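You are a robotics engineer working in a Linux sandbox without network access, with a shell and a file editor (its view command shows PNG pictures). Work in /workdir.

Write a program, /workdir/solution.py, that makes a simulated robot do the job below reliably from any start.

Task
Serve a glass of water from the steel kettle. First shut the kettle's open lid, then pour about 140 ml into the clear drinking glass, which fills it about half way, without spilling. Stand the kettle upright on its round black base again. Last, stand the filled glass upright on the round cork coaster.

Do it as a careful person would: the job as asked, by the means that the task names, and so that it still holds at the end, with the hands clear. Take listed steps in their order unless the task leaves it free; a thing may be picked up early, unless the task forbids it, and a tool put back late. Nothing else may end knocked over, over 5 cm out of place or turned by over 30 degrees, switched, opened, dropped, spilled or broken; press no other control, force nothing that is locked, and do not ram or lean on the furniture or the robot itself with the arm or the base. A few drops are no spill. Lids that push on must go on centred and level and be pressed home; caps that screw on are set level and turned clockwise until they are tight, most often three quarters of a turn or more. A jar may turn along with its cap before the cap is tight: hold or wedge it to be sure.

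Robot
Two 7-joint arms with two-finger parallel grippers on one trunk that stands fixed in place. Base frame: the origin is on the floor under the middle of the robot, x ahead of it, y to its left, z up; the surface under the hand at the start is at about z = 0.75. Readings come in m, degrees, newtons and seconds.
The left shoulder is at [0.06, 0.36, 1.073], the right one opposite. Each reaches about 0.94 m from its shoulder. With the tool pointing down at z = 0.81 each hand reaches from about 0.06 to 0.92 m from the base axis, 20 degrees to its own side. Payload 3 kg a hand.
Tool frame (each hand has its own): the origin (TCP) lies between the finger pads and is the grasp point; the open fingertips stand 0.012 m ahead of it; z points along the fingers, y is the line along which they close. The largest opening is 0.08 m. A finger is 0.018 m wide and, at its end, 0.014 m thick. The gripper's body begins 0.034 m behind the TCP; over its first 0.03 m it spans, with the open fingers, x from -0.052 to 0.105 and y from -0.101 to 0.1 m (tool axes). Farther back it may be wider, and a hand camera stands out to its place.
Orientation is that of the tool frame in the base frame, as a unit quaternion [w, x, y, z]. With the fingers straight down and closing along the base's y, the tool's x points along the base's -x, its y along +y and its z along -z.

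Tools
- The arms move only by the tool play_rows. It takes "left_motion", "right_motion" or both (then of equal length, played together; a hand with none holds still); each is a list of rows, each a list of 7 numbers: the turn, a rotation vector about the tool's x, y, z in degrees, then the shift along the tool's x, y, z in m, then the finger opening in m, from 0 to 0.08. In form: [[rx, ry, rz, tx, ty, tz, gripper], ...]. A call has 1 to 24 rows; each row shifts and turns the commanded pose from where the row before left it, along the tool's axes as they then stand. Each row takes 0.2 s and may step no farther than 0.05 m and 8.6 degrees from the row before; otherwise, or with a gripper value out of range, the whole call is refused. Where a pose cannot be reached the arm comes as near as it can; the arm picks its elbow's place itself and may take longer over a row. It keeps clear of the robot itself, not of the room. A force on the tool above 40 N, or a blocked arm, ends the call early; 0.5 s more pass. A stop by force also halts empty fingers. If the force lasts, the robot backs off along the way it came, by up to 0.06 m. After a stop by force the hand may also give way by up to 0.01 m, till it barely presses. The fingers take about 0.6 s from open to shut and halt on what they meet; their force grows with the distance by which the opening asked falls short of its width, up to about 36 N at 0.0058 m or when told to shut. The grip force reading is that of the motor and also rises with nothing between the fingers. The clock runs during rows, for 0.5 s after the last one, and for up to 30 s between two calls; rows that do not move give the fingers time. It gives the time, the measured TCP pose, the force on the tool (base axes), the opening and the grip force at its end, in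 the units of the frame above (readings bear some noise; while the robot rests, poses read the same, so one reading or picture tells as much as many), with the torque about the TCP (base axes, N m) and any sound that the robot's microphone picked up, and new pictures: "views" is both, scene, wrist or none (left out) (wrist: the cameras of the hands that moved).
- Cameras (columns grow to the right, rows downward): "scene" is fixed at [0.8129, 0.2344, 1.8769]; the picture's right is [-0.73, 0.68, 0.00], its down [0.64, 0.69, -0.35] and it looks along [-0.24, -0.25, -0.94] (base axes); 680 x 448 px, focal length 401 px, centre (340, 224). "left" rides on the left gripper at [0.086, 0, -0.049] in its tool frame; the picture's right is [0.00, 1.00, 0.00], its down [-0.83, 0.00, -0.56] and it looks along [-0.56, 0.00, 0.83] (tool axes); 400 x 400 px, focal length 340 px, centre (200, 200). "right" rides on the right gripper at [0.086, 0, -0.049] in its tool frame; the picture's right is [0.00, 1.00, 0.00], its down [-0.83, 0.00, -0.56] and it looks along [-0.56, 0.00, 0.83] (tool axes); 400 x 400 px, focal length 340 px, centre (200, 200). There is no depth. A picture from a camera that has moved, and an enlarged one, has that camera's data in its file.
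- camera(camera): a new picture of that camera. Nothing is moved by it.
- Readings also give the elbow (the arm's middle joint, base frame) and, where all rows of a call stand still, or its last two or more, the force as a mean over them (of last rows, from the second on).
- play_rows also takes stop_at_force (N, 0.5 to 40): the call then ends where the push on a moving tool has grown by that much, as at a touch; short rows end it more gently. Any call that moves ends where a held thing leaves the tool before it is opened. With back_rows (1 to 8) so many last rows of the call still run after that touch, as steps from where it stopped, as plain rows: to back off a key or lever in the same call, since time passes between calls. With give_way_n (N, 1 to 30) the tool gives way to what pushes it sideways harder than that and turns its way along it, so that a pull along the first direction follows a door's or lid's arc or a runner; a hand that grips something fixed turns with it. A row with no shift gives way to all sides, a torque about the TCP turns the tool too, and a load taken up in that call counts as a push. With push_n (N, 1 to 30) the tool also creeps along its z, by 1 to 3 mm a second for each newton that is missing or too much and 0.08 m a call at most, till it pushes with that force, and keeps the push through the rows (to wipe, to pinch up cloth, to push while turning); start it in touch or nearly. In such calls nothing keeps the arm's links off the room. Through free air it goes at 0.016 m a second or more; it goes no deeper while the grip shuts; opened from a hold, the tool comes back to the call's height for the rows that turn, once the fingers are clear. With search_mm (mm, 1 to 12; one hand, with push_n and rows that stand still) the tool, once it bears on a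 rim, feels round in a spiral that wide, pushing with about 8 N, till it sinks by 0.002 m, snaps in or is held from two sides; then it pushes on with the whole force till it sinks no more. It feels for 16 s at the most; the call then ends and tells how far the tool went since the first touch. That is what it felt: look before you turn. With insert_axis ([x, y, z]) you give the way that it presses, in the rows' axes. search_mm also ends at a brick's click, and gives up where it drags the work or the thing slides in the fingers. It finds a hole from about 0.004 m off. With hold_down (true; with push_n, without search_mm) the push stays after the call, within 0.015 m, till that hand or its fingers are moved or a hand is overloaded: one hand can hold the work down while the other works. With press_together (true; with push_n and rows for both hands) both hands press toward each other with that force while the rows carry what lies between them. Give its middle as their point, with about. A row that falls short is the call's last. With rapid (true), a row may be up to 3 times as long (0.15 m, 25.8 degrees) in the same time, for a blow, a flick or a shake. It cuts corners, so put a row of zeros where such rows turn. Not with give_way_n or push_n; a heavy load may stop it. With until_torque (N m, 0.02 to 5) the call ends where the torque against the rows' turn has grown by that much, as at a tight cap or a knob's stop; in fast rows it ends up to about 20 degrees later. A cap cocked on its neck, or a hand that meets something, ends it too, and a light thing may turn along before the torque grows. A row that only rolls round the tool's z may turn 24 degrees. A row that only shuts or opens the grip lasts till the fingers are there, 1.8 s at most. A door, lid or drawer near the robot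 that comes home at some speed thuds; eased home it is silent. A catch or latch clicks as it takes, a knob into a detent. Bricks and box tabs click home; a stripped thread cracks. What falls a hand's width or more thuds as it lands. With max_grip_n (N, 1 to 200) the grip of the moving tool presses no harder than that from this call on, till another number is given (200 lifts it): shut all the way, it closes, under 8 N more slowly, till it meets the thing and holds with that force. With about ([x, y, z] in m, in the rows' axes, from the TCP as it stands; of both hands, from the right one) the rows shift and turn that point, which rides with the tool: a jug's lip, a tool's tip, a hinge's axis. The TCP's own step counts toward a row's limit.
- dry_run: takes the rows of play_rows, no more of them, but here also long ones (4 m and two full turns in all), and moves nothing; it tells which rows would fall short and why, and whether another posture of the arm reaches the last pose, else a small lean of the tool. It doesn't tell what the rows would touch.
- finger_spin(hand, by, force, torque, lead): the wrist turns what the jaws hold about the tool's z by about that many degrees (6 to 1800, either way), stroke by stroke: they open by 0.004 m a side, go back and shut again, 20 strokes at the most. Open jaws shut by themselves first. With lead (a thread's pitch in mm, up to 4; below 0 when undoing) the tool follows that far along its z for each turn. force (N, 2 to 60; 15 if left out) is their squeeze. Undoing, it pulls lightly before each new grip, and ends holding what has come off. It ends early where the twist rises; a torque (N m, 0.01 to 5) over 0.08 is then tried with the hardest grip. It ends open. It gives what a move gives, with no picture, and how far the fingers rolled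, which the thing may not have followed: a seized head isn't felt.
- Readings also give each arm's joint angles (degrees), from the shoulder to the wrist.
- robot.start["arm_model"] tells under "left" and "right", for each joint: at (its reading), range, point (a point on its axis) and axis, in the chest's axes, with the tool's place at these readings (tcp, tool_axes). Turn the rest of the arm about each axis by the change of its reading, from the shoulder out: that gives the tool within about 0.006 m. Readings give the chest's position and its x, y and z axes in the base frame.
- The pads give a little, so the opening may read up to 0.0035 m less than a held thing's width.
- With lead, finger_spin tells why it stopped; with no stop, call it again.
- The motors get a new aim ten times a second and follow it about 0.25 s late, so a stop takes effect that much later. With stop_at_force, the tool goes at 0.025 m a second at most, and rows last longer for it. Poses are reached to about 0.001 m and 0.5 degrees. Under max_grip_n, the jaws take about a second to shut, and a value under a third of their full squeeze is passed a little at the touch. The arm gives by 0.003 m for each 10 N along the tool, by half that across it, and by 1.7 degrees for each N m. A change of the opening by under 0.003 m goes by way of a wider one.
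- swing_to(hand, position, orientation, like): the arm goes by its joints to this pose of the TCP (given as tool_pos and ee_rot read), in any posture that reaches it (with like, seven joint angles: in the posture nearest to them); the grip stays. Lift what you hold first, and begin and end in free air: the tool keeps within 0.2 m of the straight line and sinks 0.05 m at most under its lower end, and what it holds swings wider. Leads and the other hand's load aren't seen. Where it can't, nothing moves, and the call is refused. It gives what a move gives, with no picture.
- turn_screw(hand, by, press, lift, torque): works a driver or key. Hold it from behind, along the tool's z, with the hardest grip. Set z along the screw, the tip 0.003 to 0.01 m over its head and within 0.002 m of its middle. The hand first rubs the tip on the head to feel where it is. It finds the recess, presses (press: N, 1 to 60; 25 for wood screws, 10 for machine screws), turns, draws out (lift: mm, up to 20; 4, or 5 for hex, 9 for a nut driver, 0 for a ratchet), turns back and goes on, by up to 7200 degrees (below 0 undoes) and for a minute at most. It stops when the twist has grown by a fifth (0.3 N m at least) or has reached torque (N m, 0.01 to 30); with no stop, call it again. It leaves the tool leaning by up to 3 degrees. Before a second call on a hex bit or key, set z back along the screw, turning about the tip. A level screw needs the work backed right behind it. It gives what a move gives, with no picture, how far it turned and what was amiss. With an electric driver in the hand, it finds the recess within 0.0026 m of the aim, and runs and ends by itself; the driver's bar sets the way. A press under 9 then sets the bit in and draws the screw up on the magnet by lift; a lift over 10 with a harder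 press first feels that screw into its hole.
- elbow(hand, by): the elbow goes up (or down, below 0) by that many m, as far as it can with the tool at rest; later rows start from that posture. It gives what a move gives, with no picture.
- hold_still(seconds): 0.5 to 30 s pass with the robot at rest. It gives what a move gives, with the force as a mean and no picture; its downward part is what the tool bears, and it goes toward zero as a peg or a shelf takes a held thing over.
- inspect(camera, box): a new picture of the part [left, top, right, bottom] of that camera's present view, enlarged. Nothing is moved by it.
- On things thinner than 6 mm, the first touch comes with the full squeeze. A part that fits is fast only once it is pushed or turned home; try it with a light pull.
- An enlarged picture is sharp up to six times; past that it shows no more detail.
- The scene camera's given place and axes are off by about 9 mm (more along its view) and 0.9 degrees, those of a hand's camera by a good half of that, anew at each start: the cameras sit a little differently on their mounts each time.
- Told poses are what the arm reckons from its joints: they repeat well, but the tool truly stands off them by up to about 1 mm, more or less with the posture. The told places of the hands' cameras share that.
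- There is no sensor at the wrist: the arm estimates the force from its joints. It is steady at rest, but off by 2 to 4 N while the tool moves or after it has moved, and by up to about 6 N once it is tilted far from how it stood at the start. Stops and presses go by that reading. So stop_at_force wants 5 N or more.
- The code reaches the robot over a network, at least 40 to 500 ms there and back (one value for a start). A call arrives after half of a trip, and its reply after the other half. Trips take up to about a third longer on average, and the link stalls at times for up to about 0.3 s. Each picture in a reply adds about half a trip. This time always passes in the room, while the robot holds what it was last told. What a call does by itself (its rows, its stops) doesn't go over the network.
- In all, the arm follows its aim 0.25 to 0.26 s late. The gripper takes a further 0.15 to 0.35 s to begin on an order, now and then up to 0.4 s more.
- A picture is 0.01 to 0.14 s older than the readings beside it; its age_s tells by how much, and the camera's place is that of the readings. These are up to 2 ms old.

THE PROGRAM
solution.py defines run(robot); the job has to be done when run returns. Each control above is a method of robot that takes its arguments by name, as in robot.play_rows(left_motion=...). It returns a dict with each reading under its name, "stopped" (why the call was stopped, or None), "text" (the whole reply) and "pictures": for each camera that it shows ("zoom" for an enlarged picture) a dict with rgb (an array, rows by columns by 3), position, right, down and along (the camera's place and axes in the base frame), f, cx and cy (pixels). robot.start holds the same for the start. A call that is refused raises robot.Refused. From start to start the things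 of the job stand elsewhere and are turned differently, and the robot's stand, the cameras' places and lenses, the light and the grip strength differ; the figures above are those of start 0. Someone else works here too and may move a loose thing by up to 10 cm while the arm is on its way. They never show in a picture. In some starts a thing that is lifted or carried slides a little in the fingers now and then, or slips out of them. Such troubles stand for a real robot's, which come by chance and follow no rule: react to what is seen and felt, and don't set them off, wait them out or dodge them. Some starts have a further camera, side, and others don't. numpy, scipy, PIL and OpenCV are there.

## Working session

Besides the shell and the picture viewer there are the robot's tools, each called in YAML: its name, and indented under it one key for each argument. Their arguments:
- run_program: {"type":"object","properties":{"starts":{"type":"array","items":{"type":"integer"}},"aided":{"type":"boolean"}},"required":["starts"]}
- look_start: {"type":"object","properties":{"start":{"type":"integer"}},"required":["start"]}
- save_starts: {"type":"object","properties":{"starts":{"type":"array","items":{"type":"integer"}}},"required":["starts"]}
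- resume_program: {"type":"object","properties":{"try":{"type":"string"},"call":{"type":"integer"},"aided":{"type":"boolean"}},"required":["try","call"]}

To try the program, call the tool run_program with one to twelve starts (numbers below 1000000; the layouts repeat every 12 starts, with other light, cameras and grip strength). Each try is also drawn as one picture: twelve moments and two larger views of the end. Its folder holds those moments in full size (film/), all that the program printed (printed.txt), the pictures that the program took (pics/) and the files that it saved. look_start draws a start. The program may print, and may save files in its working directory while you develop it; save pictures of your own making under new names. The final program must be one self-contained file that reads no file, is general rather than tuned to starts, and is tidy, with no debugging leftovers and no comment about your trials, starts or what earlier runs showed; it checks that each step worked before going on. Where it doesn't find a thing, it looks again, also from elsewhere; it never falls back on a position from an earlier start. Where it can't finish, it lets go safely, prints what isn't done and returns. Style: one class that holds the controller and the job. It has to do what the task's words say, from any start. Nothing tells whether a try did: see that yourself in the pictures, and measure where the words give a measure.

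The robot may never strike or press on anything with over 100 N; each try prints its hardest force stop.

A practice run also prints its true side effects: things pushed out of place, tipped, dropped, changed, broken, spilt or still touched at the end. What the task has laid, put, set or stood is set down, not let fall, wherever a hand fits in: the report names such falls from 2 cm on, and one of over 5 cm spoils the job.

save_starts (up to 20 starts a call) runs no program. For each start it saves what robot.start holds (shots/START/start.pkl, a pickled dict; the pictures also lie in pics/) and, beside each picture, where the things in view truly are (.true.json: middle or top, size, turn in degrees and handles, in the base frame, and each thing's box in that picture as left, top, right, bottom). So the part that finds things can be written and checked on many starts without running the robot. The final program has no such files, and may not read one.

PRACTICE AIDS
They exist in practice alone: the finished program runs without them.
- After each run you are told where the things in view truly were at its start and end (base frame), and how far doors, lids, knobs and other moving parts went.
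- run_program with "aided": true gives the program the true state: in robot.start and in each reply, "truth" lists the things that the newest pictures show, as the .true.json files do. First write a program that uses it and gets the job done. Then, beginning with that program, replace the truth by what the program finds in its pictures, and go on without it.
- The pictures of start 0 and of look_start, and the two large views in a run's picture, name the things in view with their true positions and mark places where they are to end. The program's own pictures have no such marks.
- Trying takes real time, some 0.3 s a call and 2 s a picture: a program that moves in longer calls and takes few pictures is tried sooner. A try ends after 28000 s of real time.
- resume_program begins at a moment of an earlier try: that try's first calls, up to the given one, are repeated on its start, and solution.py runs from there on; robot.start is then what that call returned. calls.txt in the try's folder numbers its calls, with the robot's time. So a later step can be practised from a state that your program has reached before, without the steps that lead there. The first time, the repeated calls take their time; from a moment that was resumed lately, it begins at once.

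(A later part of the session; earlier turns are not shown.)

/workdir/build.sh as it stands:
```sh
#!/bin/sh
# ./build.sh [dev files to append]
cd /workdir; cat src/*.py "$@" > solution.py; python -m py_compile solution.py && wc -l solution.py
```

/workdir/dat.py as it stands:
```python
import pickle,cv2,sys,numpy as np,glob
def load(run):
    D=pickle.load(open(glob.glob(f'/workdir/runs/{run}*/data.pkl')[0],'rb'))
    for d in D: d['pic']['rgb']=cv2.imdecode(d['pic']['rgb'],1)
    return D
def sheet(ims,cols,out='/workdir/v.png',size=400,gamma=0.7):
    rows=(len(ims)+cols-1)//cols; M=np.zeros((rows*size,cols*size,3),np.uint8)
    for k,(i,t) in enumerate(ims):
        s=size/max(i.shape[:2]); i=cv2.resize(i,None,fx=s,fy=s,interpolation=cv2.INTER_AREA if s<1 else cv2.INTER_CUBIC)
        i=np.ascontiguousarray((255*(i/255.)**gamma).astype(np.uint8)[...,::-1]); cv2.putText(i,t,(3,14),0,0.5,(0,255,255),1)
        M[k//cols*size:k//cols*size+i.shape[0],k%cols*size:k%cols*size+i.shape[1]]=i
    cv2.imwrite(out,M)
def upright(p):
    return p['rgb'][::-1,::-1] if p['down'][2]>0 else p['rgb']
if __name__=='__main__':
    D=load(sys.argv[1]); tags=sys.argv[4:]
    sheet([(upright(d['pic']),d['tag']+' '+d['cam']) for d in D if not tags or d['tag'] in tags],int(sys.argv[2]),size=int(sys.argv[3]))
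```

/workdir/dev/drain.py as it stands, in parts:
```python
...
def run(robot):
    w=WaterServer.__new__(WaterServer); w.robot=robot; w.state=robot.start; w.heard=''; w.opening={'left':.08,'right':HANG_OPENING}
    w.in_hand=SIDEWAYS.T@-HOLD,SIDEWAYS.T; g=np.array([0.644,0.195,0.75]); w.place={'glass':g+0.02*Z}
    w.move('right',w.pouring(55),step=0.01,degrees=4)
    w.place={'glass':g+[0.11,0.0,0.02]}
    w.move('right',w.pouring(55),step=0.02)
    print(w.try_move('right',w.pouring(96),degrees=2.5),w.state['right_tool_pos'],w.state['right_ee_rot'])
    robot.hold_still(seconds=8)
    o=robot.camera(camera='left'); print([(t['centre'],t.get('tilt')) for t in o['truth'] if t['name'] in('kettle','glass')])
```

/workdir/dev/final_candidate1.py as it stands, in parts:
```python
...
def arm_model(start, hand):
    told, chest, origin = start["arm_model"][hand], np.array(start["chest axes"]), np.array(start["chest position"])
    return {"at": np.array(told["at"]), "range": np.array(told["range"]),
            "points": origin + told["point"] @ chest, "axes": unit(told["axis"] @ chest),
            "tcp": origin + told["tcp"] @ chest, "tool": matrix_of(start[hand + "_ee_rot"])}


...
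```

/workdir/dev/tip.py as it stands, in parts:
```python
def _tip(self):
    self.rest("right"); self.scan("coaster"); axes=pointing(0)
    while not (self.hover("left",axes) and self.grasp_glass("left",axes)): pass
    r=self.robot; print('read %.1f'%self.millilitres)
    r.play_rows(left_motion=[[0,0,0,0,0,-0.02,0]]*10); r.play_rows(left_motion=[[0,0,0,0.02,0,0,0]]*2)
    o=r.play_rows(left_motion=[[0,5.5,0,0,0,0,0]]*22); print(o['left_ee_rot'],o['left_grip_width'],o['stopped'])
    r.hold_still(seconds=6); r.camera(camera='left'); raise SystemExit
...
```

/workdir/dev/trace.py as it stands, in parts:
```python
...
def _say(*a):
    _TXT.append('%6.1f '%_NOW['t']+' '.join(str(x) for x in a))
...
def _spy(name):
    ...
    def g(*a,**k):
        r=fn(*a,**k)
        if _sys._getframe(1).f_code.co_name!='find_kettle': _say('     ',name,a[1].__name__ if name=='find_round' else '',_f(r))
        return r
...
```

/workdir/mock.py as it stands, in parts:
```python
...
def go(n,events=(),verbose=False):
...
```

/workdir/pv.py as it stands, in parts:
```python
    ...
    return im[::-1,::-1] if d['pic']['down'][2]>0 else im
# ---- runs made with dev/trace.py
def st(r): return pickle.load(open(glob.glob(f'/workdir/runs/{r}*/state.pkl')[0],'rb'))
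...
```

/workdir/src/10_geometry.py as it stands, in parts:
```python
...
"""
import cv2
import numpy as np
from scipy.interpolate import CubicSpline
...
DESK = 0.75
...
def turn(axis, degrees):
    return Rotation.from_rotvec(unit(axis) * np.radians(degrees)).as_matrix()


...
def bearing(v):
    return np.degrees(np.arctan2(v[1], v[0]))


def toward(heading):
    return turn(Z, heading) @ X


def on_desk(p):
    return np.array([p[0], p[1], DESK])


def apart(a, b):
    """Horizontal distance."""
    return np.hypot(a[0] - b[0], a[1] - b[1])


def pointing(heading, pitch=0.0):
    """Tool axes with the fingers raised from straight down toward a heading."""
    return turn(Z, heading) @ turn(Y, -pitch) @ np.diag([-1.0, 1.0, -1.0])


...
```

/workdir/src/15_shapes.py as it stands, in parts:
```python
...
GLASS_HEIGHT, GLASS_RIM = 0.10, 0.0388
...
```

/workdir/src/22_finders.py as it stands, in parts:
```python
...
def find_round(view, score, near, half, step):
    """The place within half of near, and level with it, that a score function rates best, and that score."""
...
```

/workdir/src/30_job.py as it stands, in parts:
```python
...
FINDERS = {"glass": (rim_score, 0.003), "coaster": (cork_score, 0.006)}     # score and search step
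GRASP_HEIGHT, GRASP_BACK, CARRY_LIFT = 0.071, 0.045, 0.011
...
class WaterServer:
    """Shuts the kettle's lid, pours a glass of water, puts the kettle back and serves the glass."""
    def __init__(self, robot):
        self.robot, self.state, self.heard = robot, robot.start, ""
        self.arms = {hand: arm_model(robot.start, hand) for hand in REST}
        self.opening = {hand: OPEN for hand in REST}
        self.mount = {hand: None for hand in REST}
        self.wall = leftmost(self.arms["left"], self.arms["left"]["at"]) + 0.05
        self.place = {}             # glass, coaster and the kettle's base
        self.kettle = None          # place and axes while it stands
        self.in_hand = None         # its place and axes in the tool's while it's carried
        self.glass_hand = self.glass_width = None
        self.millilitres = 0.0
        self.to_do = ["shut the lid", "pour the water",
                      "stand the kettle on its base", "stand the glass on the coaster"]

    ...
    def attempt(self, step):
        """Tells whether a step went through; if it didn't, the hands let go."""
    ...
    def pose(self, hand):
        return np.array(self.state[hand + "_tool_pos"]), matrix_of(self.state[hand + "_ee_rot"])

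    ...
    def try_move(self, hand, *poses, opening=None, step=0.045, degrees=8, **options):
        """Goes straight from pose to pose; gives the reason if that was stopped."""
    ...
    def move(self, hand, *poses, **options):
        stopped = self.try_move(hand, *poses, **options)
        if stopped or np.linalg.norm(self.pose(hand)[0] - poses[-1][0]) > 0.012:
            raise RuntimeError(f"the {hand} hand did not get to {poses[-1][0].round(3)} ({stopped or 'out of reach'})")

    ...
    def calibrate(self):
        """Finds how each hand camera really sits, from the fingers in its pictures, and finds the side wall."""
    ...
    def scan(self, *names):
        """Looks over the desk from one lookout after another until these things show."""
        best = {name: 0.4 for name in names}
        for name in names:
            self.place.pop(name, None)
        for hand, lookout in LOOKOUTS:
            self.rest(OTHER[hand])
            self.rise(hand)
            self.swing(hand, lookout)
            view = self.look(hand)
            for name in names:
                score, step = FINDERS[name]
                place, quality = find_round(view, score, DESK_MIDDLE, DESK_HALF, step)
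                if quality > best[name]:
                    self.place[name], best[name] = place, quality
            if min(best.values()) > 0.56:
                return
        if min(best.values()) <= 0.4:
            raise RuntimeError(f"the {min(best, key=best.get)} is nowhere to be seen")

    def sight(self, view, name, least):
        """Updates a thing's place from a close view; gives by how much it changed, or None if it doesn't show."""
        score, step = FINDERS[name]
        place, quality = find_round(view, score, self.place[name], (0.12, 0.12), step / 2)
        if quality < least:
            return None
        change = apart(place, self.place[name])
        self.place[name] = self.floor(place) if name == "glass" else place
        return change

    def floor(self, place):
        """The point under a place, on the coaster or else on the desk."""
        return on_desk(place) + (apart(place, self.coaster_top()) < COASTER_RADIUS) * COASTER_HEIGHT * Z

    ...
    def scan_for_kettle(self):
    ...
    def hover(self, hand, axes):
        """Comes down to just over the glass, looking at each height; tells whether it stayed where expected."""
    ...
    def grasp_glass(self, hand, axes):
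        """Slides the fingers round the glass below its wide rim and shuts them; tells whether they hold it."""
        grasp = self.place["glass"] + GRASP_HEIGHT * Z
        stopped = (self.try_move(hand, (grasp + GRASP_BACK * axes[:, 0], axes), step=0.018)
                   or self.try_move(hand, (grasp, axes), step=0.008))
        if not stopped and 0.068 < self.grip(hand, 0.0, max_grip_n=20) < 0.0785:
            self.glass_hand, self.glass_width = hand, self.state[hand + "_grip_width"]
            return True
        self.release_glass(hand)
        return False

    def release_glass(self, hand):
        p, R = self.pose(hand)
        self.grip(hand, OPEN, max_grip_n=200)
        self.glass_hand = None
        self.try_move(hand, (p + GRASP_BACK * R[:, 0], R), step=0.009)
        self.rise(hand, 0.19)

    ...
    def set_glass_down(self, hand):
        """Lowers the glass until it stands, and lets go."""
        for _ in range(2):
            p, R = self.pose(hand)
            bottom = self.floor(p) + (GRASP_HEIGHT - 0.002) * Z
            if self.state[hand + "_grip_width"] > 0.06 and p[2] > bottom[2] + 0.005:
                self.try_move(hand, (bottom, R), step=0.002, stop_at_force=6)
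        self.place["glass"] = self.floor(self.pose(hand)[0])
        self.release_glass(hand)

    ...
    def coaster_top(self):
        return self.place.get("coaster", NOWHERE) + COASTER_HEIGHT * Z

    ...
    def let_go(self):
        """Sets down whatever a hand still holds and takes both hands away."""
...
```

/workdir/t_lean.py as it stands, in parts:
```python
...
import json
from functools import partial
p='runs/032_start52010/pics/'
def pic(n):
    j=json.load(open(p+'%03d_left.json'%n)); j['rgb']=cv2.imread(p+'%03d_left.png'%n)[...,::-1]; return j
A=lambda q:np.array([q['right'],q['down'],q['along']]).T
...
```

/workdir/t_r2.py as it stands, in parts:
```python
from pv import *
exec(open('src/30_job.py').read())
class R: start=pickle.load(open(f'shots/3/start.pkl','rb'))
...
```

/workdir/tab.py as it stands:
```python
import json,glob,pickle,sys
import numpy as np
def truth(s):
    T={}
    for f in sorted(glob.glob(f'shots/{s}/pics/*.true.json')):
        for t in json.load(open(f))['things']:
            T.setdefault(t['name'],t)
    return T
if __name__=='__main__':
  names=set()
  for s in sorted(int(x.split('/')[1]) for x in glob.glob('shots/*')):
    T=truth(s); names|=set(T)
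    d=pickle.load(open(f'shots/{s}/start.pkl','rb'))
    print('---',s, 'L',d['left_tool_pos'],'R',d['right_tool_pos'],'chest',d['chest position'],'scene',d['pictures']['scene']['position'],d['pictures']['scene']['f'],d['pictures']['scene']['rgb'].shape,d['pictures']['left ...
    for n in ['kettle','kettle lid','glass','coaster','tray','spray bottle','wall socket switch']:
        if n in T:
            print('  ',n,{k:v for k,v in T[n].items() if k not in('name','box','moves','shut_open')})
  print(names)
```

```bash
cd /workdir && python - <<'E'
def rep(p,a,b):
    s=open(p).read(); assert s.count(a)==1,(p,a); open(p,'w').write(s.replace(a,b))
J='src/30_job.py'
rep('src/10_geometry.py','import cv2\n','from functools import partial\n\nimport cv2\n')
rep(J,'''        score, step = FINDERS[name]
        place, quality = find_round(view, score, self.place[name], (0.12, 0.12), step / 2)
        if quality < least:
            return None
        change = apart(place, self.place[name])
        self.place[name] = self.floor(place) if name == "glass" else place
        return change
''','''        score, step = FINDERS[name]
        near = self.floor(self.place[name]) if name == "glass" else self.place[name]
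        place, quality = find_round(view, score, near, (0.12, 0.12), step / 2)
        if name == "glass":
            place, quality = max([(self.floor(place), quality), *self.leaning_fits(view)], key=lambda fit: fit[1])
        if quality < least:
            return None
        self.place[name] = place
        return apart(place, near)

    def leaning_fits(self, view):
        """Places and qualities for a glass that leans on the coaster's edge, raised for the hand to clear its rim."""
        near, coaster = on_desk(self.place["glass"]), self.coaster_top()
        if not 0.045 < apart(near, coaster) < 0.1:
            return
        away = toward(bearing(near - coaster))
        for degrees in (6, 9):
            score = partial(rim_score, lean=turn(np.cross(Z, away), degrees))
            rim, quality = find_round(view, score, near + 0.0035 * Z, (0.03, 0.03), 0.0015)
            yield on_desk(rim) - (GLASS_HEIGHT - GRASP_HEIGHT) * np.radians(degrees) * away + 0.009 * Z, quality
''')
rep(J,'''        """Lowers the glass until it stands, and lets go."""
        for _ in range(2):
''','''        """Lowers the glass until it stands, clear of the coaster's edge, and lets go."""
        (p, R), coaster = self.pose(hand), self.coaster_top()
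        if self.state[hand + "_grip_width"] > 0.06 and 0.035 < apart(p, coaster) < 0.09:
            aside = (0.095 - apart(p, coaster)) * toward(bearing(p - coaster))
            self.try_move(hand, (p + 0.004 * Z, R), (p + 0.004 * Z + aside, R), step=0.008)
        for _ in range(2):
''')
import pickle,numpy as np
S=pickle.load(open('shots/52010/start.pkl','rb'))
def plain(x):
    if isinstance(x,dict): return {k:plain(v) for k,v in x.items()}
    return np.asarray(x).tolist()
open('dev/lean.py','w').write('''
_START=%r
def _init(self,robot,_old=WaterServer.__init__):
    now=robot.start; robot.start=_START; _old(self,robot); self.state=now
def _run(self):
    self.calibrate(); self.scan_for_kettle(); self.scan('glass')
    print(self.attempt(self.serve_glass))
    for heading,d in ((90,0.062),(0,0.075),(-60,0.056)):
        _say('=========== put on edge',heading,d)
        axes=pointing(0)
        while not self.hover('left',axes): pass
        assert self.grasp_glass('left',axes)
        goal=on_desk(self.place['coaster'])+d*toward(heading); p=self.pose('left')[0]
        self.move('left',(p+0.008*Z,axes),(goal+(p[2]-DESK+0.008)*Z,axes),step=0.01)
        self.try_move('left',(goal+(p[2]-DESK-0.001)*Z,axes),step=0.002)
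        self.place['glass']=goal; self.release_glass('left')
        print(self.attempt(self.serve_glass))
    self.let_go()
WaterServer.__init__=_init; WaterServer.run=_run
'''%plain({k:S[k] for k in('arm_model','chest axes','chest position','left_ee_rot','right_ee_rot')}))
s=open('dev/trace.py').read().replace("a[1].__name__ if name=='find_round'","getattr(a[1],'__name__','lean') if name=='find_round'"); open('dev/trace.py','w').write(s)
E
grep -n "find_round" mock.py | cut -c1-200; timeout 300 python mock.py 2>&1 | grep -v Served | cut -c1-150 | tail -9; ./build.sh dev/lean.py dev/trace.py
```

```text
71:    G.update(find_round=fr,find_kettle=lambda v,near,half,hs:(on_desk(r.k[0]),bearing(r.k[1][:,0]),0.65),refine_kettle=lambda *a:(on_desk(r.k[0]),bearing(r.k[1][:,0]),0.5),
   start 7 t 211 kettle t 51 calls 112 pics 48 ml 140 glass off 0.094 kettle off 0.000 wall margin 0.059 ['event near coaster']
serve_glass was broken off: 'functools.partial' object has no attribute '__name__'
serve_glass was broken off: 'functools.partial' object has no attribute '__name__'
Not done: stand the glass on the coaster.
   start 3 t 202 kettle t 51 calls 104 pics 46 ml 140 glass off 0.095 kettle off 0.000 wall margin 0.034 ['event near coaster']
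   start 4 t 228 kettle t 51 calls 126 pics 52 ml 140 glass off 0.000 kettle off 0.000 wall margin 0.058 ['event carry', 'event carry full']
   start 5 t 260 kettle t 71 calls 133 pics 55 ml 140 glass off 0.000 kettle off 0.000 wall margin 0.055 ['event tilting']
   start 6 t 303 kettle t 95 calls 159 pics 68 ml 133 glass off 0.000 kettle off 0.000 wall margin 0.054 ['event pouring']
   start 2 t 180 kettle t 51 calls 94 pics 42 ml 140 glass off 0.000 kettle off 0.000 wall margin 0.076 ['event miss handle']
1283 solution.py
```

resume_program:
  try: "032_start52010"
  call: 126
  aided: true

```text
start 52010: the program ran to its end; ended at 637 s after 288 calls; force stops 0; side effects: none; picture: runs/034_start52010/film.png
truly, at the start (base frame, m): kettle lid middle [0.832, 0.051, 0.996], turned to 79.9 degrees (shut 0.0, open 80.0); kettle middle [0.832, 0.058, 0.858], turned -93.0 degrees; glass middle [0.577, 0.441, 0.8], turned 5.0 degrees; coaster top [0.519, 0.217, 0.756], turned -156.0 degrees; wall socket switch middle [0.419, 0.591, 1.076], turned to 0.0 degrees (shut 0.0, open 14.0); spray trigger middle [0.686, -0.18, 0.917], turned to -0.0 degrees (shut 0.0, open 20.0); hair dryer lead middle [0.773, 0.592, 1.217]; kettle switch middle [0.828, -0.016, 0.947], turned to 0.0 degrees (shut 0.0, open 14.0); hair dryer middle [0.81, 0.524, 1.168], turned -89.0 degrees; coiled cord middle [0.773, 0.541, 1.014]; spray bottle middle [0.665, -0.186, 0.853], turned -165.0 degrees; red cloth middle [0.682, -0.081, 0.761], its own corners [[0.625, -0.136, 0.756], [0.609, -0.124, 0.757], [0.744, -0.121, 0.759], [0.758, -0.114, 0.756]], 43% lying open; tray middle [0.71, -0.117, 0.759], turned -93.0 degrees
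truly, at the end (base frame, m): kettle lid middle [0.832, 0.09, 0.942], turned to -0.0 degrees (shut 0.0, open 80.0); kettle middle [0.83, 0.063, 0.858], turned -93.0 degrees; glass middle [0.52, 0.214, 0.806], turned 23.0 degrees; coaster top [0.522, 0.215, 0.756], turned -155.0 degrees; wall socket switch middle [0.419, 0.591, 1.076], turned to 0.0 degrees (shut 0.0, open 14.0)
truly, parts that move: kettle lid turns from 0 (shut) to 80 (open) degrees: 79.9 at the start, -0 to 79.9 on the way, -0 at the end; wall socket switch turns from 0 (shut) to 14 (open) degrees: 0 at the start, 0 to 0 on the way, 0 at the end; spray trigger turns from 0 (shut) to 20 (open) degrees: -0 at the start, -0 to -0 on the way, -0 at the end; kettle switch turns from 0 (shut) to 14 (open) degrees: 0 at the start, 0 to 0 on the way, 0 at the end; kettle socket switch turns from 0 (shut) to 14 (open) degrees: 14 at the start, 14 to 14 on the way, 14 at the end; left desk drawer slides from 0 (shut) to 350 (open) mm: 0 at the start, 0 to 0 on the way, 0 at the end
True
True
True
True
t 636.7 real 1583
```

```bash
cd /workdir; grep -n "=====\|TRUE glass\|grasp_glass/grip\|STOP" runs/034_start52010/trace.txt | sed -e 's/serve_glass\/bring_glass\///' -e 's/STOP stopped in row \([0-9]*\).*/STOP r\1/' -e 's/TRUE kettle.*TRUE/TRUE/' | cut -c1-150 | head -70; grep -n "__name__" mock.py | cut -c1-200
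```

```text
3: 209.9 #3 pic0 left _run/calibrate  TRUE glass ((0.57, 0.251, 0.804), 11, None)
78: 290.6 #53 play_ l _run/grasp_glass/grip [0.5753, 0.2543, 0.8296] F [0.5, 0.2, 1.1] w 0.0768 
84: 299.2 #59 play_ l _run/set_glass_down [0.5155, 0.2242, 0.8344] F [1.1, -0.8, -2.0] w 0.0763 STOP r5
85: 300.9 #60 play_ l _run/set_glass_down [0.5156, 0.224, 0.8339] F [1.2, -1.0, -3.4] w 0.0757 STOP r3
89: 306.2 #64 pic21 left _run/serve_glass/bring_glass  TRUE glass ((0.488, 0.221, 0.806), 0, None) TRUE coaster ((0.519, 0.217, 0.753), 0, None)
130: 350.6 #92 play_ l _run/grasp_glass/grip [0.4878, 0.2216, 0.8269] F [-0.9, 0.9, 1.4] w 0.0757 
135: 356.1 #97 pic33 left _run/centre_on_coaster  TRUE glass ((0.506, 0.217, 0.806), 1, None) TRUE coaster ((0.52, 0.218, 0.753), 0, None)
137: 358.4 #98 play_ l _run/set_glass_down [0.5156, 0.217, 0.8385] F [0.3, -0.3, 0.9] w 0.076 STOP r4
138: 359.9 #99 play_ l _run/set_glass_down [0.5158, 0.2169, 0.8385] F [1.4, -0.7, 1.4] w 0.076 STOP r3
142: 364.8 #103 pic34 left _run/serve_glass/bring_glass  TRUE glass ((0.506, 0.217, 0.806), 0, None)
156: 378.0 #112 play_ l _run/grasp_glass/grip [0.506, 0.2169, 0.8277] F [-0.5, -1.0, -0.3] w 0.0745 
160: 381.7 #116 pic38 left _run/centre_on_coaster  TRUE glass ((0.517, 0.22, 0.816), 1, None)
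166: 390.2 #121 pic39 left _run/serve_glass/bring_glass  TRUE glass ((0.517, 0.22, 0.806), 0, None) TRUE coaster ((0.52, 0.217, 0.753), 0, None)
170: 392.1 =========== put on edge 90 0.062
182: 404.7 #131 play_ l _run/grasp_glass/grip [0.5173, 0.2199, 0.8273] F [0.5, -0.2, -0.6] w 0.0742 
190: 417.8 #139 pic43 left _run/serve_glass/scan  TRUE glass ((0.507, 0.285, 0.803), 8, None)
209: 431.8 #148 play_ l _run/grasp_glass/grip [0.5046, 0.2895, 0.8304] F [2.1, 0.3, 1.1] w 0.0786 
230: 450.1 #160 play_ l _run/grasp_glass/grip [0.5049, 0.2867, 0.8302] F [1.8, -0.1, -0.5] w 0.076 
234: 456.5 #164 play_ l _run/set_glass_down [0.5056, 0.2263, 0.8412] F [1.6, 0.4, -0.6] w 0.0766 STOP r3
235: 458.0 #165 play_ l _run/set_glass_down [0.5058, 0.2262, 0.8411] F [0.9, -0.8, -0.1] w 0.0766 STOP r3
239: 463.2 #169 pic50 left _run/serve_glass/bring_glass  TRUE glass ((0.512, 0.227, 0.806), 0, None) TRUE coaster ((0.521, 0.215, 0.753), 0, None)
253: 476.2 #178 play_ l _run/grasp_glass/grip [0.5112, 0.2267, 0.8275] F [0.2, -0.5, 0.6] w 0.0745 
257: 480.0 #182 pic54 left _run/centre_on_coaster  TRUE glass ((0.519, 0.215, 0.817), 0, None) TRUE coaster ((0.521, 0.214, 0.753), 0, None)
259: 483.1 #183 play_ l _run/set_glass_down [0.5186, 0.2144, 0.8277] F [2.5, -0.7, -1.1] w 0.0745 STOP r7
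263: 488.3 #187 pic55 left _run/serve_glass/bring_glass  TRUE glass ((0.519, 0.215, 0.806), 0, None) TRUE coaster ((0.522, 0.214, 0.753), 0, None)
267: 490.1 =========== put on edge 0 0.075
279: 501.9 #197 play_ l _run/grasp_glass/grip [0.5191, 0.2149, 0.8271] F [1.7, 0.2, -0.8] w 0.0742 
287: 515.3 #205 pic59 left _run/serve_glass/scan  TRUE glass ((0.598, 0.216, 0.803), 7, None)
306: 529.3 #214 play_ l _run/grasp_glass/grip [0.5977, 0.2159, 0.8308] F [-0.4, -1.8, 0.7] w 0.0754 
312: 535.4 #220 pic63 left _run/centre_on_coaster  TRUE glass ((0.517, 0.216, 0.813), 7, None)
315: 537.2 #222 pic64 left _run/centre_on_coaster  TRUE glass ((0.52, 0.214, 0.813), 7, None)
317: 539.8 #223 play_ l _run/set_glass_down [0.5198, 0.2141, 0.8367] F [0.3, 0.0, -1.9] w 0.0754 STOP r5
318: 541.3 #224 play_ l _run/set_glass_down [0.52, 0.214, 0.8367] F [0.8, -0.6, -1.9] w 0.0754 STOP r3
322: 546.4 #228 pic65 left _run/serve_glass/bring_glass  TRUE glass ((0.514, 0.213, 0.806), 0, None) TRUE coaster ((0.522, 0.214, 0.753), 0, None)
326: 548.3 =========== put on edge -60 0.056
338: 560.9 #238 play_ l _run/grasp_glass/grip [0.514, 0.2137, 0.8264] F [-0.1, -0.2, 1.3] w 0.0745 
346: 573.7 #246 pic69 left _run/serve_glass/scan  TRUE glass ((0.551, 0.159, 0.804), 11, None)
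365: 587.9 #255 play_ l _run/grasp_glass/grip [0.5525, 0.1545, 0.8299] F [1.0, 0.6, 0.5] w 0.0783 
368: 594.3 #258 play_ l _run/set_glass_down [0.5641, 0.1344, 0.8304] F [1.6, 0.3, -1.2] w 0.0768 STOP r10
369: 595.7 #259 play_ l _run/set_glass_down [0.5642, 0.1346, 0.8303] F [1.6, -0.5, -1.8] w 0.0768 STOP r3
373: 601.1 #263 pic73 left _run/serve_glass/bring_glass  TRUE glass ((0.545, 0.138, 0.8), 0, None)
394: 614.7 #272 play_ l _run/grasp_glass/grip [0.5445, 0.1387, 0.8209] F [0.8, -0.6, 1.4] w 0.0751 
401: 622.6 #279 pic77 left _run/centre_on_coaster  TRUE glass ((0.516, 0.217, 0.818), 1, None)
404: 624.2 #281 pic78 left _run/centre_on_coaster  TRUE glass ((0.52, 0.215, 0.817), 1, None)
406: 627.4 #282 play_ l _run/set_glass_down [0.5206, 0.2153, 0.8273] F [2.0, 0.6, -1.7] w 0.0751 STOP r7
410: 632.4 #286 pic79 left _run/serve_glass/bring_glass  TRUE glass ((0.52, 0.214, 0.806), 0, None)
68:        p,h={'rim_score':(r.glass,0.09),'cork_score':(r.coaster,0),'base_score':(r.base,0)}[score.__name__]
69:        ok=vis(v,p+h*Z) or (score.__name__=='rim_score' and vis(v,p+0.04*Z) and np.linalg.norm(v['position']-p)<0.24)
82:if __name__=='__main__':
```

```bash
cd /workdir && python - <<'E'
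def rep(p,a,b):
    s=open(p).read(); assert s.count(a)==1,(p,a); open(p,'w').write(s.replace(a,b))
rep('src/30_job.py','''        stopped = (self.try_move(hand, (grasp + GRASP_BACK * axes[:, 0], axes), step=0.018)
                   or self.try_move(hand, (grasp, axes), step=0.008))
''','''        stopped = (self.try_move(hand, (grasp + GRASP_BACK * axes[:, 0], axes), step=0.018, stop_at_force=12)
                   or self.try_move(hand, (grasp, axes), step=0.008, stop_at_force=12))
''')
rep('mock.py',"        p,h={'rim_score'","        if not hasattr(score,'__name__'): return near,0.2\n        p,h={'rim_score'")
E
sed -n 67,68p mock.py | cut -c1-120; timeout 300 python mock.py 2>&1 | grep -v Served | cut -c1-150 | tail -21; ./build.sh dev/trace.py; python -c "print([s%12 for s in (52010,1010,2018,3014,4010,5018,6014,1018,2014,3010,4018,5014)])"
```

```text
    def fr(v,score,near,half,step):
        if not hasattr(score,'__name__'): return near,0.2
   start 0 t 194 kettle t 51 calls 105 pics 44 ml 140 glass off 0.000 kettle off 0.000 wall margin 0.082 []
   start 1 t 188 kettle t 51 calls 102 pics 43 ml 140 glass off 0.000 kettle off 0.000 wall margin 0.044 []
   start 2 t 180 kettle t 51 calls 94 pics 42 ml 140 glass off 0.000 kettle off 0.000 wall margin 0.076 []
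   start 3 t 187 kettle t 51 calls 100 pics 42 ml 140 glass off 0.000 kettle off 0.000 wall margin 0.034 []
   start 4 t 194 kettle t 51 calls 105 pics 44 ml 140 glass off 0.000 kettle off 0.000 wall margin 0.058 []
   start 5 t 200 kettle t 51 calls 109 pics 44 ml 140 glass off 0.000 kettle off 0.000 wall margin 0.058 []
   start 6 t 202 kettle t 51 calls 111 pics 44 ml 140 glass off 0.000 kettle off 0.000 wall margin 0.054 []
   start 7 t 198 kettle t 51 calls 107 pics 44 ml 140 glass off 0.000 kettle off 0.000 wall margin 0.059 []
   start 8 t 191 kettle t 51 calls 103 pics 44 ml 140 glass off 0.000 kettle off 0.000 wall margin 0.059 []
   start 9 t 180 kettle t 51 calls 97 pics 42 ml 140 glass off 0.000 kettle off 0.000 wall margin 0.058 []
   start 10 t 180 kettle t 51 calls 97 pics 42 ml 140 glass off 0.000 kettle off 0.000 wall margin 0.049 []
   start 11 t 190 kettle t 51 calls 103 pics 42 ml 140 glass off 0.000 kettle off 0.000 wall margin 0.052 []
--- events
   start 0 t 223 kettle t 51 calls 119 pics 47 ml 140 glass off 0.000 kettle off 0.000 wall margin 0.079 ['event near glass', 'pinch']
   start 7 t 226 kettle t 51 calls 124 pics 49 ml 140 glass off 0.007 kettle off 0.000 wall margin 0.059 ['event near coaster']
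   start 3 t 218 kettle t 51 calls 117 pics 48 ml 140 glass off 0.007 kettle off 0.000 wall margin 0.034 ['event near coaster']
   start 4 t 228 kettle t 51 calls 126 pics 52 ml 140 glass off 0.000 kettle off 0.000 wall margin 0.058 ['event carry', 'event carry full']
   start 5 t 260 kettle t 71 calls 133 pics 55 ml 140 glass off 0.000 kettle off 0.000 wall margin 0.055 ['event tilting']
   start 6 t 303 kettle t 95 calls 159 pics 68 ml 133 glass off 0.000 kettle off 0.000 wall margin 0.054 ['event pouring']
   start 2 t 180 kettle t 51 calls 94 pics 42 ml 140 glass off 0.000 kettle off 0.000 wall margin 0.076 ['event miss handle']
1264 solution.py
[2, 2, 2, 2, 2, 2, 2, 10, 10, 10, 10, 10]
```

```bash
cd /workdir && ls && cat build.sh && wc -l src/*.py solution.py && md5sum solution.py
```

```text
__pycache__
build.sh
chk1.py
chk2.py
chk3.py
dat.py
dev
m_left.png
m_scene_a.png
m_scene_b.png
mm.py
mock.py
mont.py
mount.pkl
off.py
pics
pv.py
rect.py
runs
shots
solution.py
src
start0
summ.py
sweep.py
t_a.py
t_aim.py
t_aim2.py
t_aim3.py
t_aim4.py
t_cal.py
t_f.py
t_fin.py
t_g1.py
t_h1.py
t_hv.py
t_hv2.py
t_k1.py
t_k2.py
t_k3.py
t_k5.py
t_k6.py
t_k7.py
t_k8.py
t_l1.py
t_lean.py
t_lift.py
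t_light.py
t_lv.py
t_p1.py
t_q.py
t_r.py
t_r2.py
t_reach.py
t_round.py
t_s.py
t_sw.py
t_sw2.py
t_w1.py
t_z.py
t_z2.py
t_z3.py
t_z4.py
t_z5.py
t_z6.py
t_z7.py
tab.py
v.png
v2.png
#!/bin/sh
# ./build.sh [dev files to append]
cd /workdir; cat src/*.py "$@" > solution.py; python -m py_compile solution.py && wc -l solution.py
    95 src/10_geometry.py
    25 src/15_shapes.py
    64 src/18_arm.py
    99 src/20_vision.py
    45 src/22_finders.py
    65 src/23_glass.py
   130 src/24_kettle.py
   681 src/30_job.py
  1264 solution.py
  2468 total
2767c07dfa8ad84784dcc70b27c4b513  solution.py
```

```bash
cd /workdir && for f in src/*.py; do echo "=== $f"; wc -c $f; done; cat summ.py; echo ------; cat t_q.py; echo -----; cat t_fin.py; echo ----; cat dev/trace.py
```

```text
=== src/10_geometry.py
3064 src/10_geometry.py
=== src/15_shapes.py
1383 src/15_shapes.py
=== src/18_arm.py
2906 src/18_arm.py
=== src/20_vision.py
4737 src/20_vision.py
=== src/22_finders.py
2560 src/22_finders.py
=== src/23_glass.py
3253 src/23_glass.py
=== src/24_kettle.py
6614 src/24_kettle.py
=== src/30_job.py
33918 src/30_job.py
"""summary of aided trace runs: python summ.py PREFIX"""
from pv import *
sys.path.insert(0,'dev'); from lib import kpose
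for path in sorted(glob.glob(f'/workdir/runs/{sys.argv[1]}*'),key=lambda p:(p.split('_')[0],int(p.split('start')[-1].split('_')[0]))):
    r=path.split('/')[-1]; D=pickle.load(open(path+'/data.pkl','rb')); L=pickle.load(open(path+'/log.pkl','rb')); T=open(path+'/trace.txt').read()
    print(r,'ml',[int(float(x)) for x in re.findall(r'water_in +([\d.]+)',T) if float(x)>0])
    ws=[]
    for l in L:
        if 'left_tool_pos' in l and any(k in l['who'] for k in('grasp_glass/grip','carry_glass','over_coaster')):
            h='left' if 'left_motion' in l['kw'] else 'right'; ws.append(('|' if 'grasp' in l['who'] else '')+'%.1f'%(1000*l[h+'_grip_width']))
    print('    glass w',' '.join(ws))
    out=[]; last=None
    for d in D:
        if d['truth'] and (d['tag'].startswith('pour') or d['tag']=='put_kettle_back') and d['read']['right_grip_width']>0.04:
            k=kpose(d)
            if k is None: continue
            O,R=k; p=np.array(d['read']['right_tool_pos']); Rt=matrix_of(d['read']['right_ee_rot'])
            lip=(R.T@R)@LIP; rel=(Rt@np.array([[-1.0,0,0],[0,0,-1],[0,-1,0]]).T).T
            v=(rel@(O+R@LIP-p)-(LIP-HOLD))*1000
            if last is None or np.abs(v-last).max()>4: out.append('%d°%s'%(np.degrees(np.arccos(R[2,2])),v.round().astype(int))); last=v
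    print('    lip in hand',' '.join(out))
------
import glob,re,sys,numpy as np
Q={}
for pre in sys.argv[1:]:
  for path in sorted(glob.glob(f'/workdir/runs/{pre}*/trace.txt')):
    who='';n=0
    for line in open(path):
        m=re.search(r'pic\d+ (\w+) (\S+)',line)
        if m: who='/'.join(m.group(2).split('/')[-2:]).replace('serve_glass/','').replace('bring_glass/','')
        m=re.match(r' *[\d.]+ {6,}(\w+) +(\w*) ?\(.* ([\d.]+)\)$',line.strip('\n'))
        if m: Q.setdefault((who,m.group(1),m.group(2)),[]).append((float(m.group(3)),path.split('/')[-2].replace('_start',':')))
for k,v in Q.items():
    v.sort(); print(' '.join(k),len(v),'| low',' '.join('%.2f(%s)'%x for x in v[:4]),'| med %.2f'%v[len(v)//2][0])
-----
import glob,sys,cv2,json,numpy as np
from dat import sheet
ims=[]
for p in sorted(glob.glob(f'runs/{sys.argv[1]}_*'),key=lambda p:int(p.split('start')[-1])):
    s=p.split('start')[-1]
    z=sorted(glob.glob(p+'/pics/*_zoom.png'))[-1]; im=cv2.imread(z)[...,::-1]; j=json.load(open(z[:-3]+'json'))
    if j['down'][2]>0: im=im[::-1,::-1]
    ims.append((np.ascontiguousarray(im),s+' '+open(p+'/printed.txt').read().strip()[13:]))
    # camera heights tell the hover sequences (one per grasp)
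    seq=[]
    for f in sorted(glob.glob(p+'/pics/*_left.json')+glob.glob(p+'/pics/*_right.json')):
        c=json.load(open(f)); 
        if abs(c['position'][2]-(.75+.125+.049))<0.012 and c['along'][2]<-0.7: seq.append('%s(%.2f,%.2f)'%(f.split('/')[-1][:5],c['position'][0],c['position'][1]))
    print(s,'lowest hovers:',*seq)
sheet(ims,6,size=260)
----


# ================= development wrapper
import pickle as _pk, sys as _sys, time as _time, traceback as _tb
_LOG=[]; _D=[]; _TXT=[]; _T0=_time.time(); _NOW={'t':0,'truth':{}}
def _say(*a):
    _TXT.append('%6.1f '%_NOW['t']+' '.join(str(x) for x in a))
def _who():
    f=_sys._getframe(2); n=[]
    while f:
        if 'self' in f.f_locals and type(f.f_locals['self']).__name__=='WaterServer' and not f.f_code.co_name.startswith('<'): n.append(f.f_code.co_name)
        f=f.f_back
    return '/'.join(x for x in n[::-1] if x not in('run','attempt','try_move','move','look','fill_glass'))
def _f(x):
    if isinstance(x,dict): return '{}'
    if isinstance(x,(tuple,list)): return '('+' '.join(_f(y) for y in x)+')'
    if isinstance(x,np.ndarray) and x.shape==(3,3): return 'ypr'+str(Rotation.from_matrix(x).as_euler('ZYX',degrees=True).round(1))
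    if isinstance(x,np.ndarray): return str(x.round(4))
    if isinstance(x,(float,np.floating)): return '%.3f'%x
    return str(x)
class _R:
    def __init__(s,r): s._r=r; s.start=r.start; s.Refused=r.Refused; s.n=0
    def __getattr__(s,name):
        def call(**kw):
            who=_who(); s.n+=1
            try: o=getattr(s._r,name)(**kw)
            except Exception as e: _say('REFUSED',name,who,e); raise
            _NOW['t']=o.get('t',_NOW['t']); rd={k:v for k,v in o.items() if k not in('pictures','truth','arm_model')}
            _LOG.append(dict(rd,call=name,who=who,kw=kw,n=s.n,real=_time.time()-_T0))
            if 'left_tool_pos' in o: _NOW['read']=rd
            if name in('camera','inspect'):
                cam='zoom' if name=='inspect' else kw['camera']; pic=dict(o['pictures'][cam]); pic['rgb']=cv2.imencode('.png',pic['rgb'])[1]
                _D.append(dict(tag=who,cam=cam,pic=pic,truth=o.get('truth'),read=_NOW.get('read'),n=s.n))
                tt=''
                for t in o.get('truth') or []:
                    if t['name'] in('glass','coaster','kettle') and 'centre' in t:
                        v=(tuple(t.get('centre',t.get('top'))),t.get('tilt'),t['yaw'] if t['name']=='kettle' else None)
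                        if _NOW['truth'].get(t['name'])!=v: tt+=' TRUE %s %s'%(t['name'],v)
                        _NOW['truth'][t['name']]=v
                _say('#%d pic%d'%(s.n,len(_D)-1),cam,who,tt)
            else:
                h=kw.get('hand') or ('left' if 'left_motion' in kw else 'right')
                _say('#%d'%s.n,name[:5],h[0],who,o[h+'_tool_pos'],'F',o[h+'_force'],'w',o[h+'_grip_width'],('STOP '+str(o['stopped'])) if o['stopped'] else '',*[l for l in o['text'].splitlines() if 'heard' in l])
            return o
        return call
def _spy(name):
    fn=globals()[name]
    def g(*a,**k):
        r=fn(*a,**k)
        if _sys._getframe(1).f_code.co_name!='find_kettle': _say('     ',name,getattr(a[1],'__name__','lean') if name=='find_round' else '',_f(r))
        return r
    globals()[name]=g
for _n in('refine_kettle','find_round','find_kettle','refine_held','finger_fit','find_side_wall','lid_angle','water_in','aim_at_glass'): _spy(_n)
def run(robot):
    w=WaterServer(_R(robot))
    try: w.run()
    except Exception: _say(_tb.format_exc()); print(_tb.format_exc())
    finally:
        _pk.dump(_D,open('data.pkl','wb')); _pk.dump(_LOG,open('log.pkl','wb')); _pk.dump({'mount':w.mount,'arms':w.arms,'wall':w.wall},open('state.pkl','wb'))
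        open('trace.txt','w').write('\n'.join(_TXT)+'\n'); print('t',_NOW['t'],'real',round(_time.time()-_T0))
```

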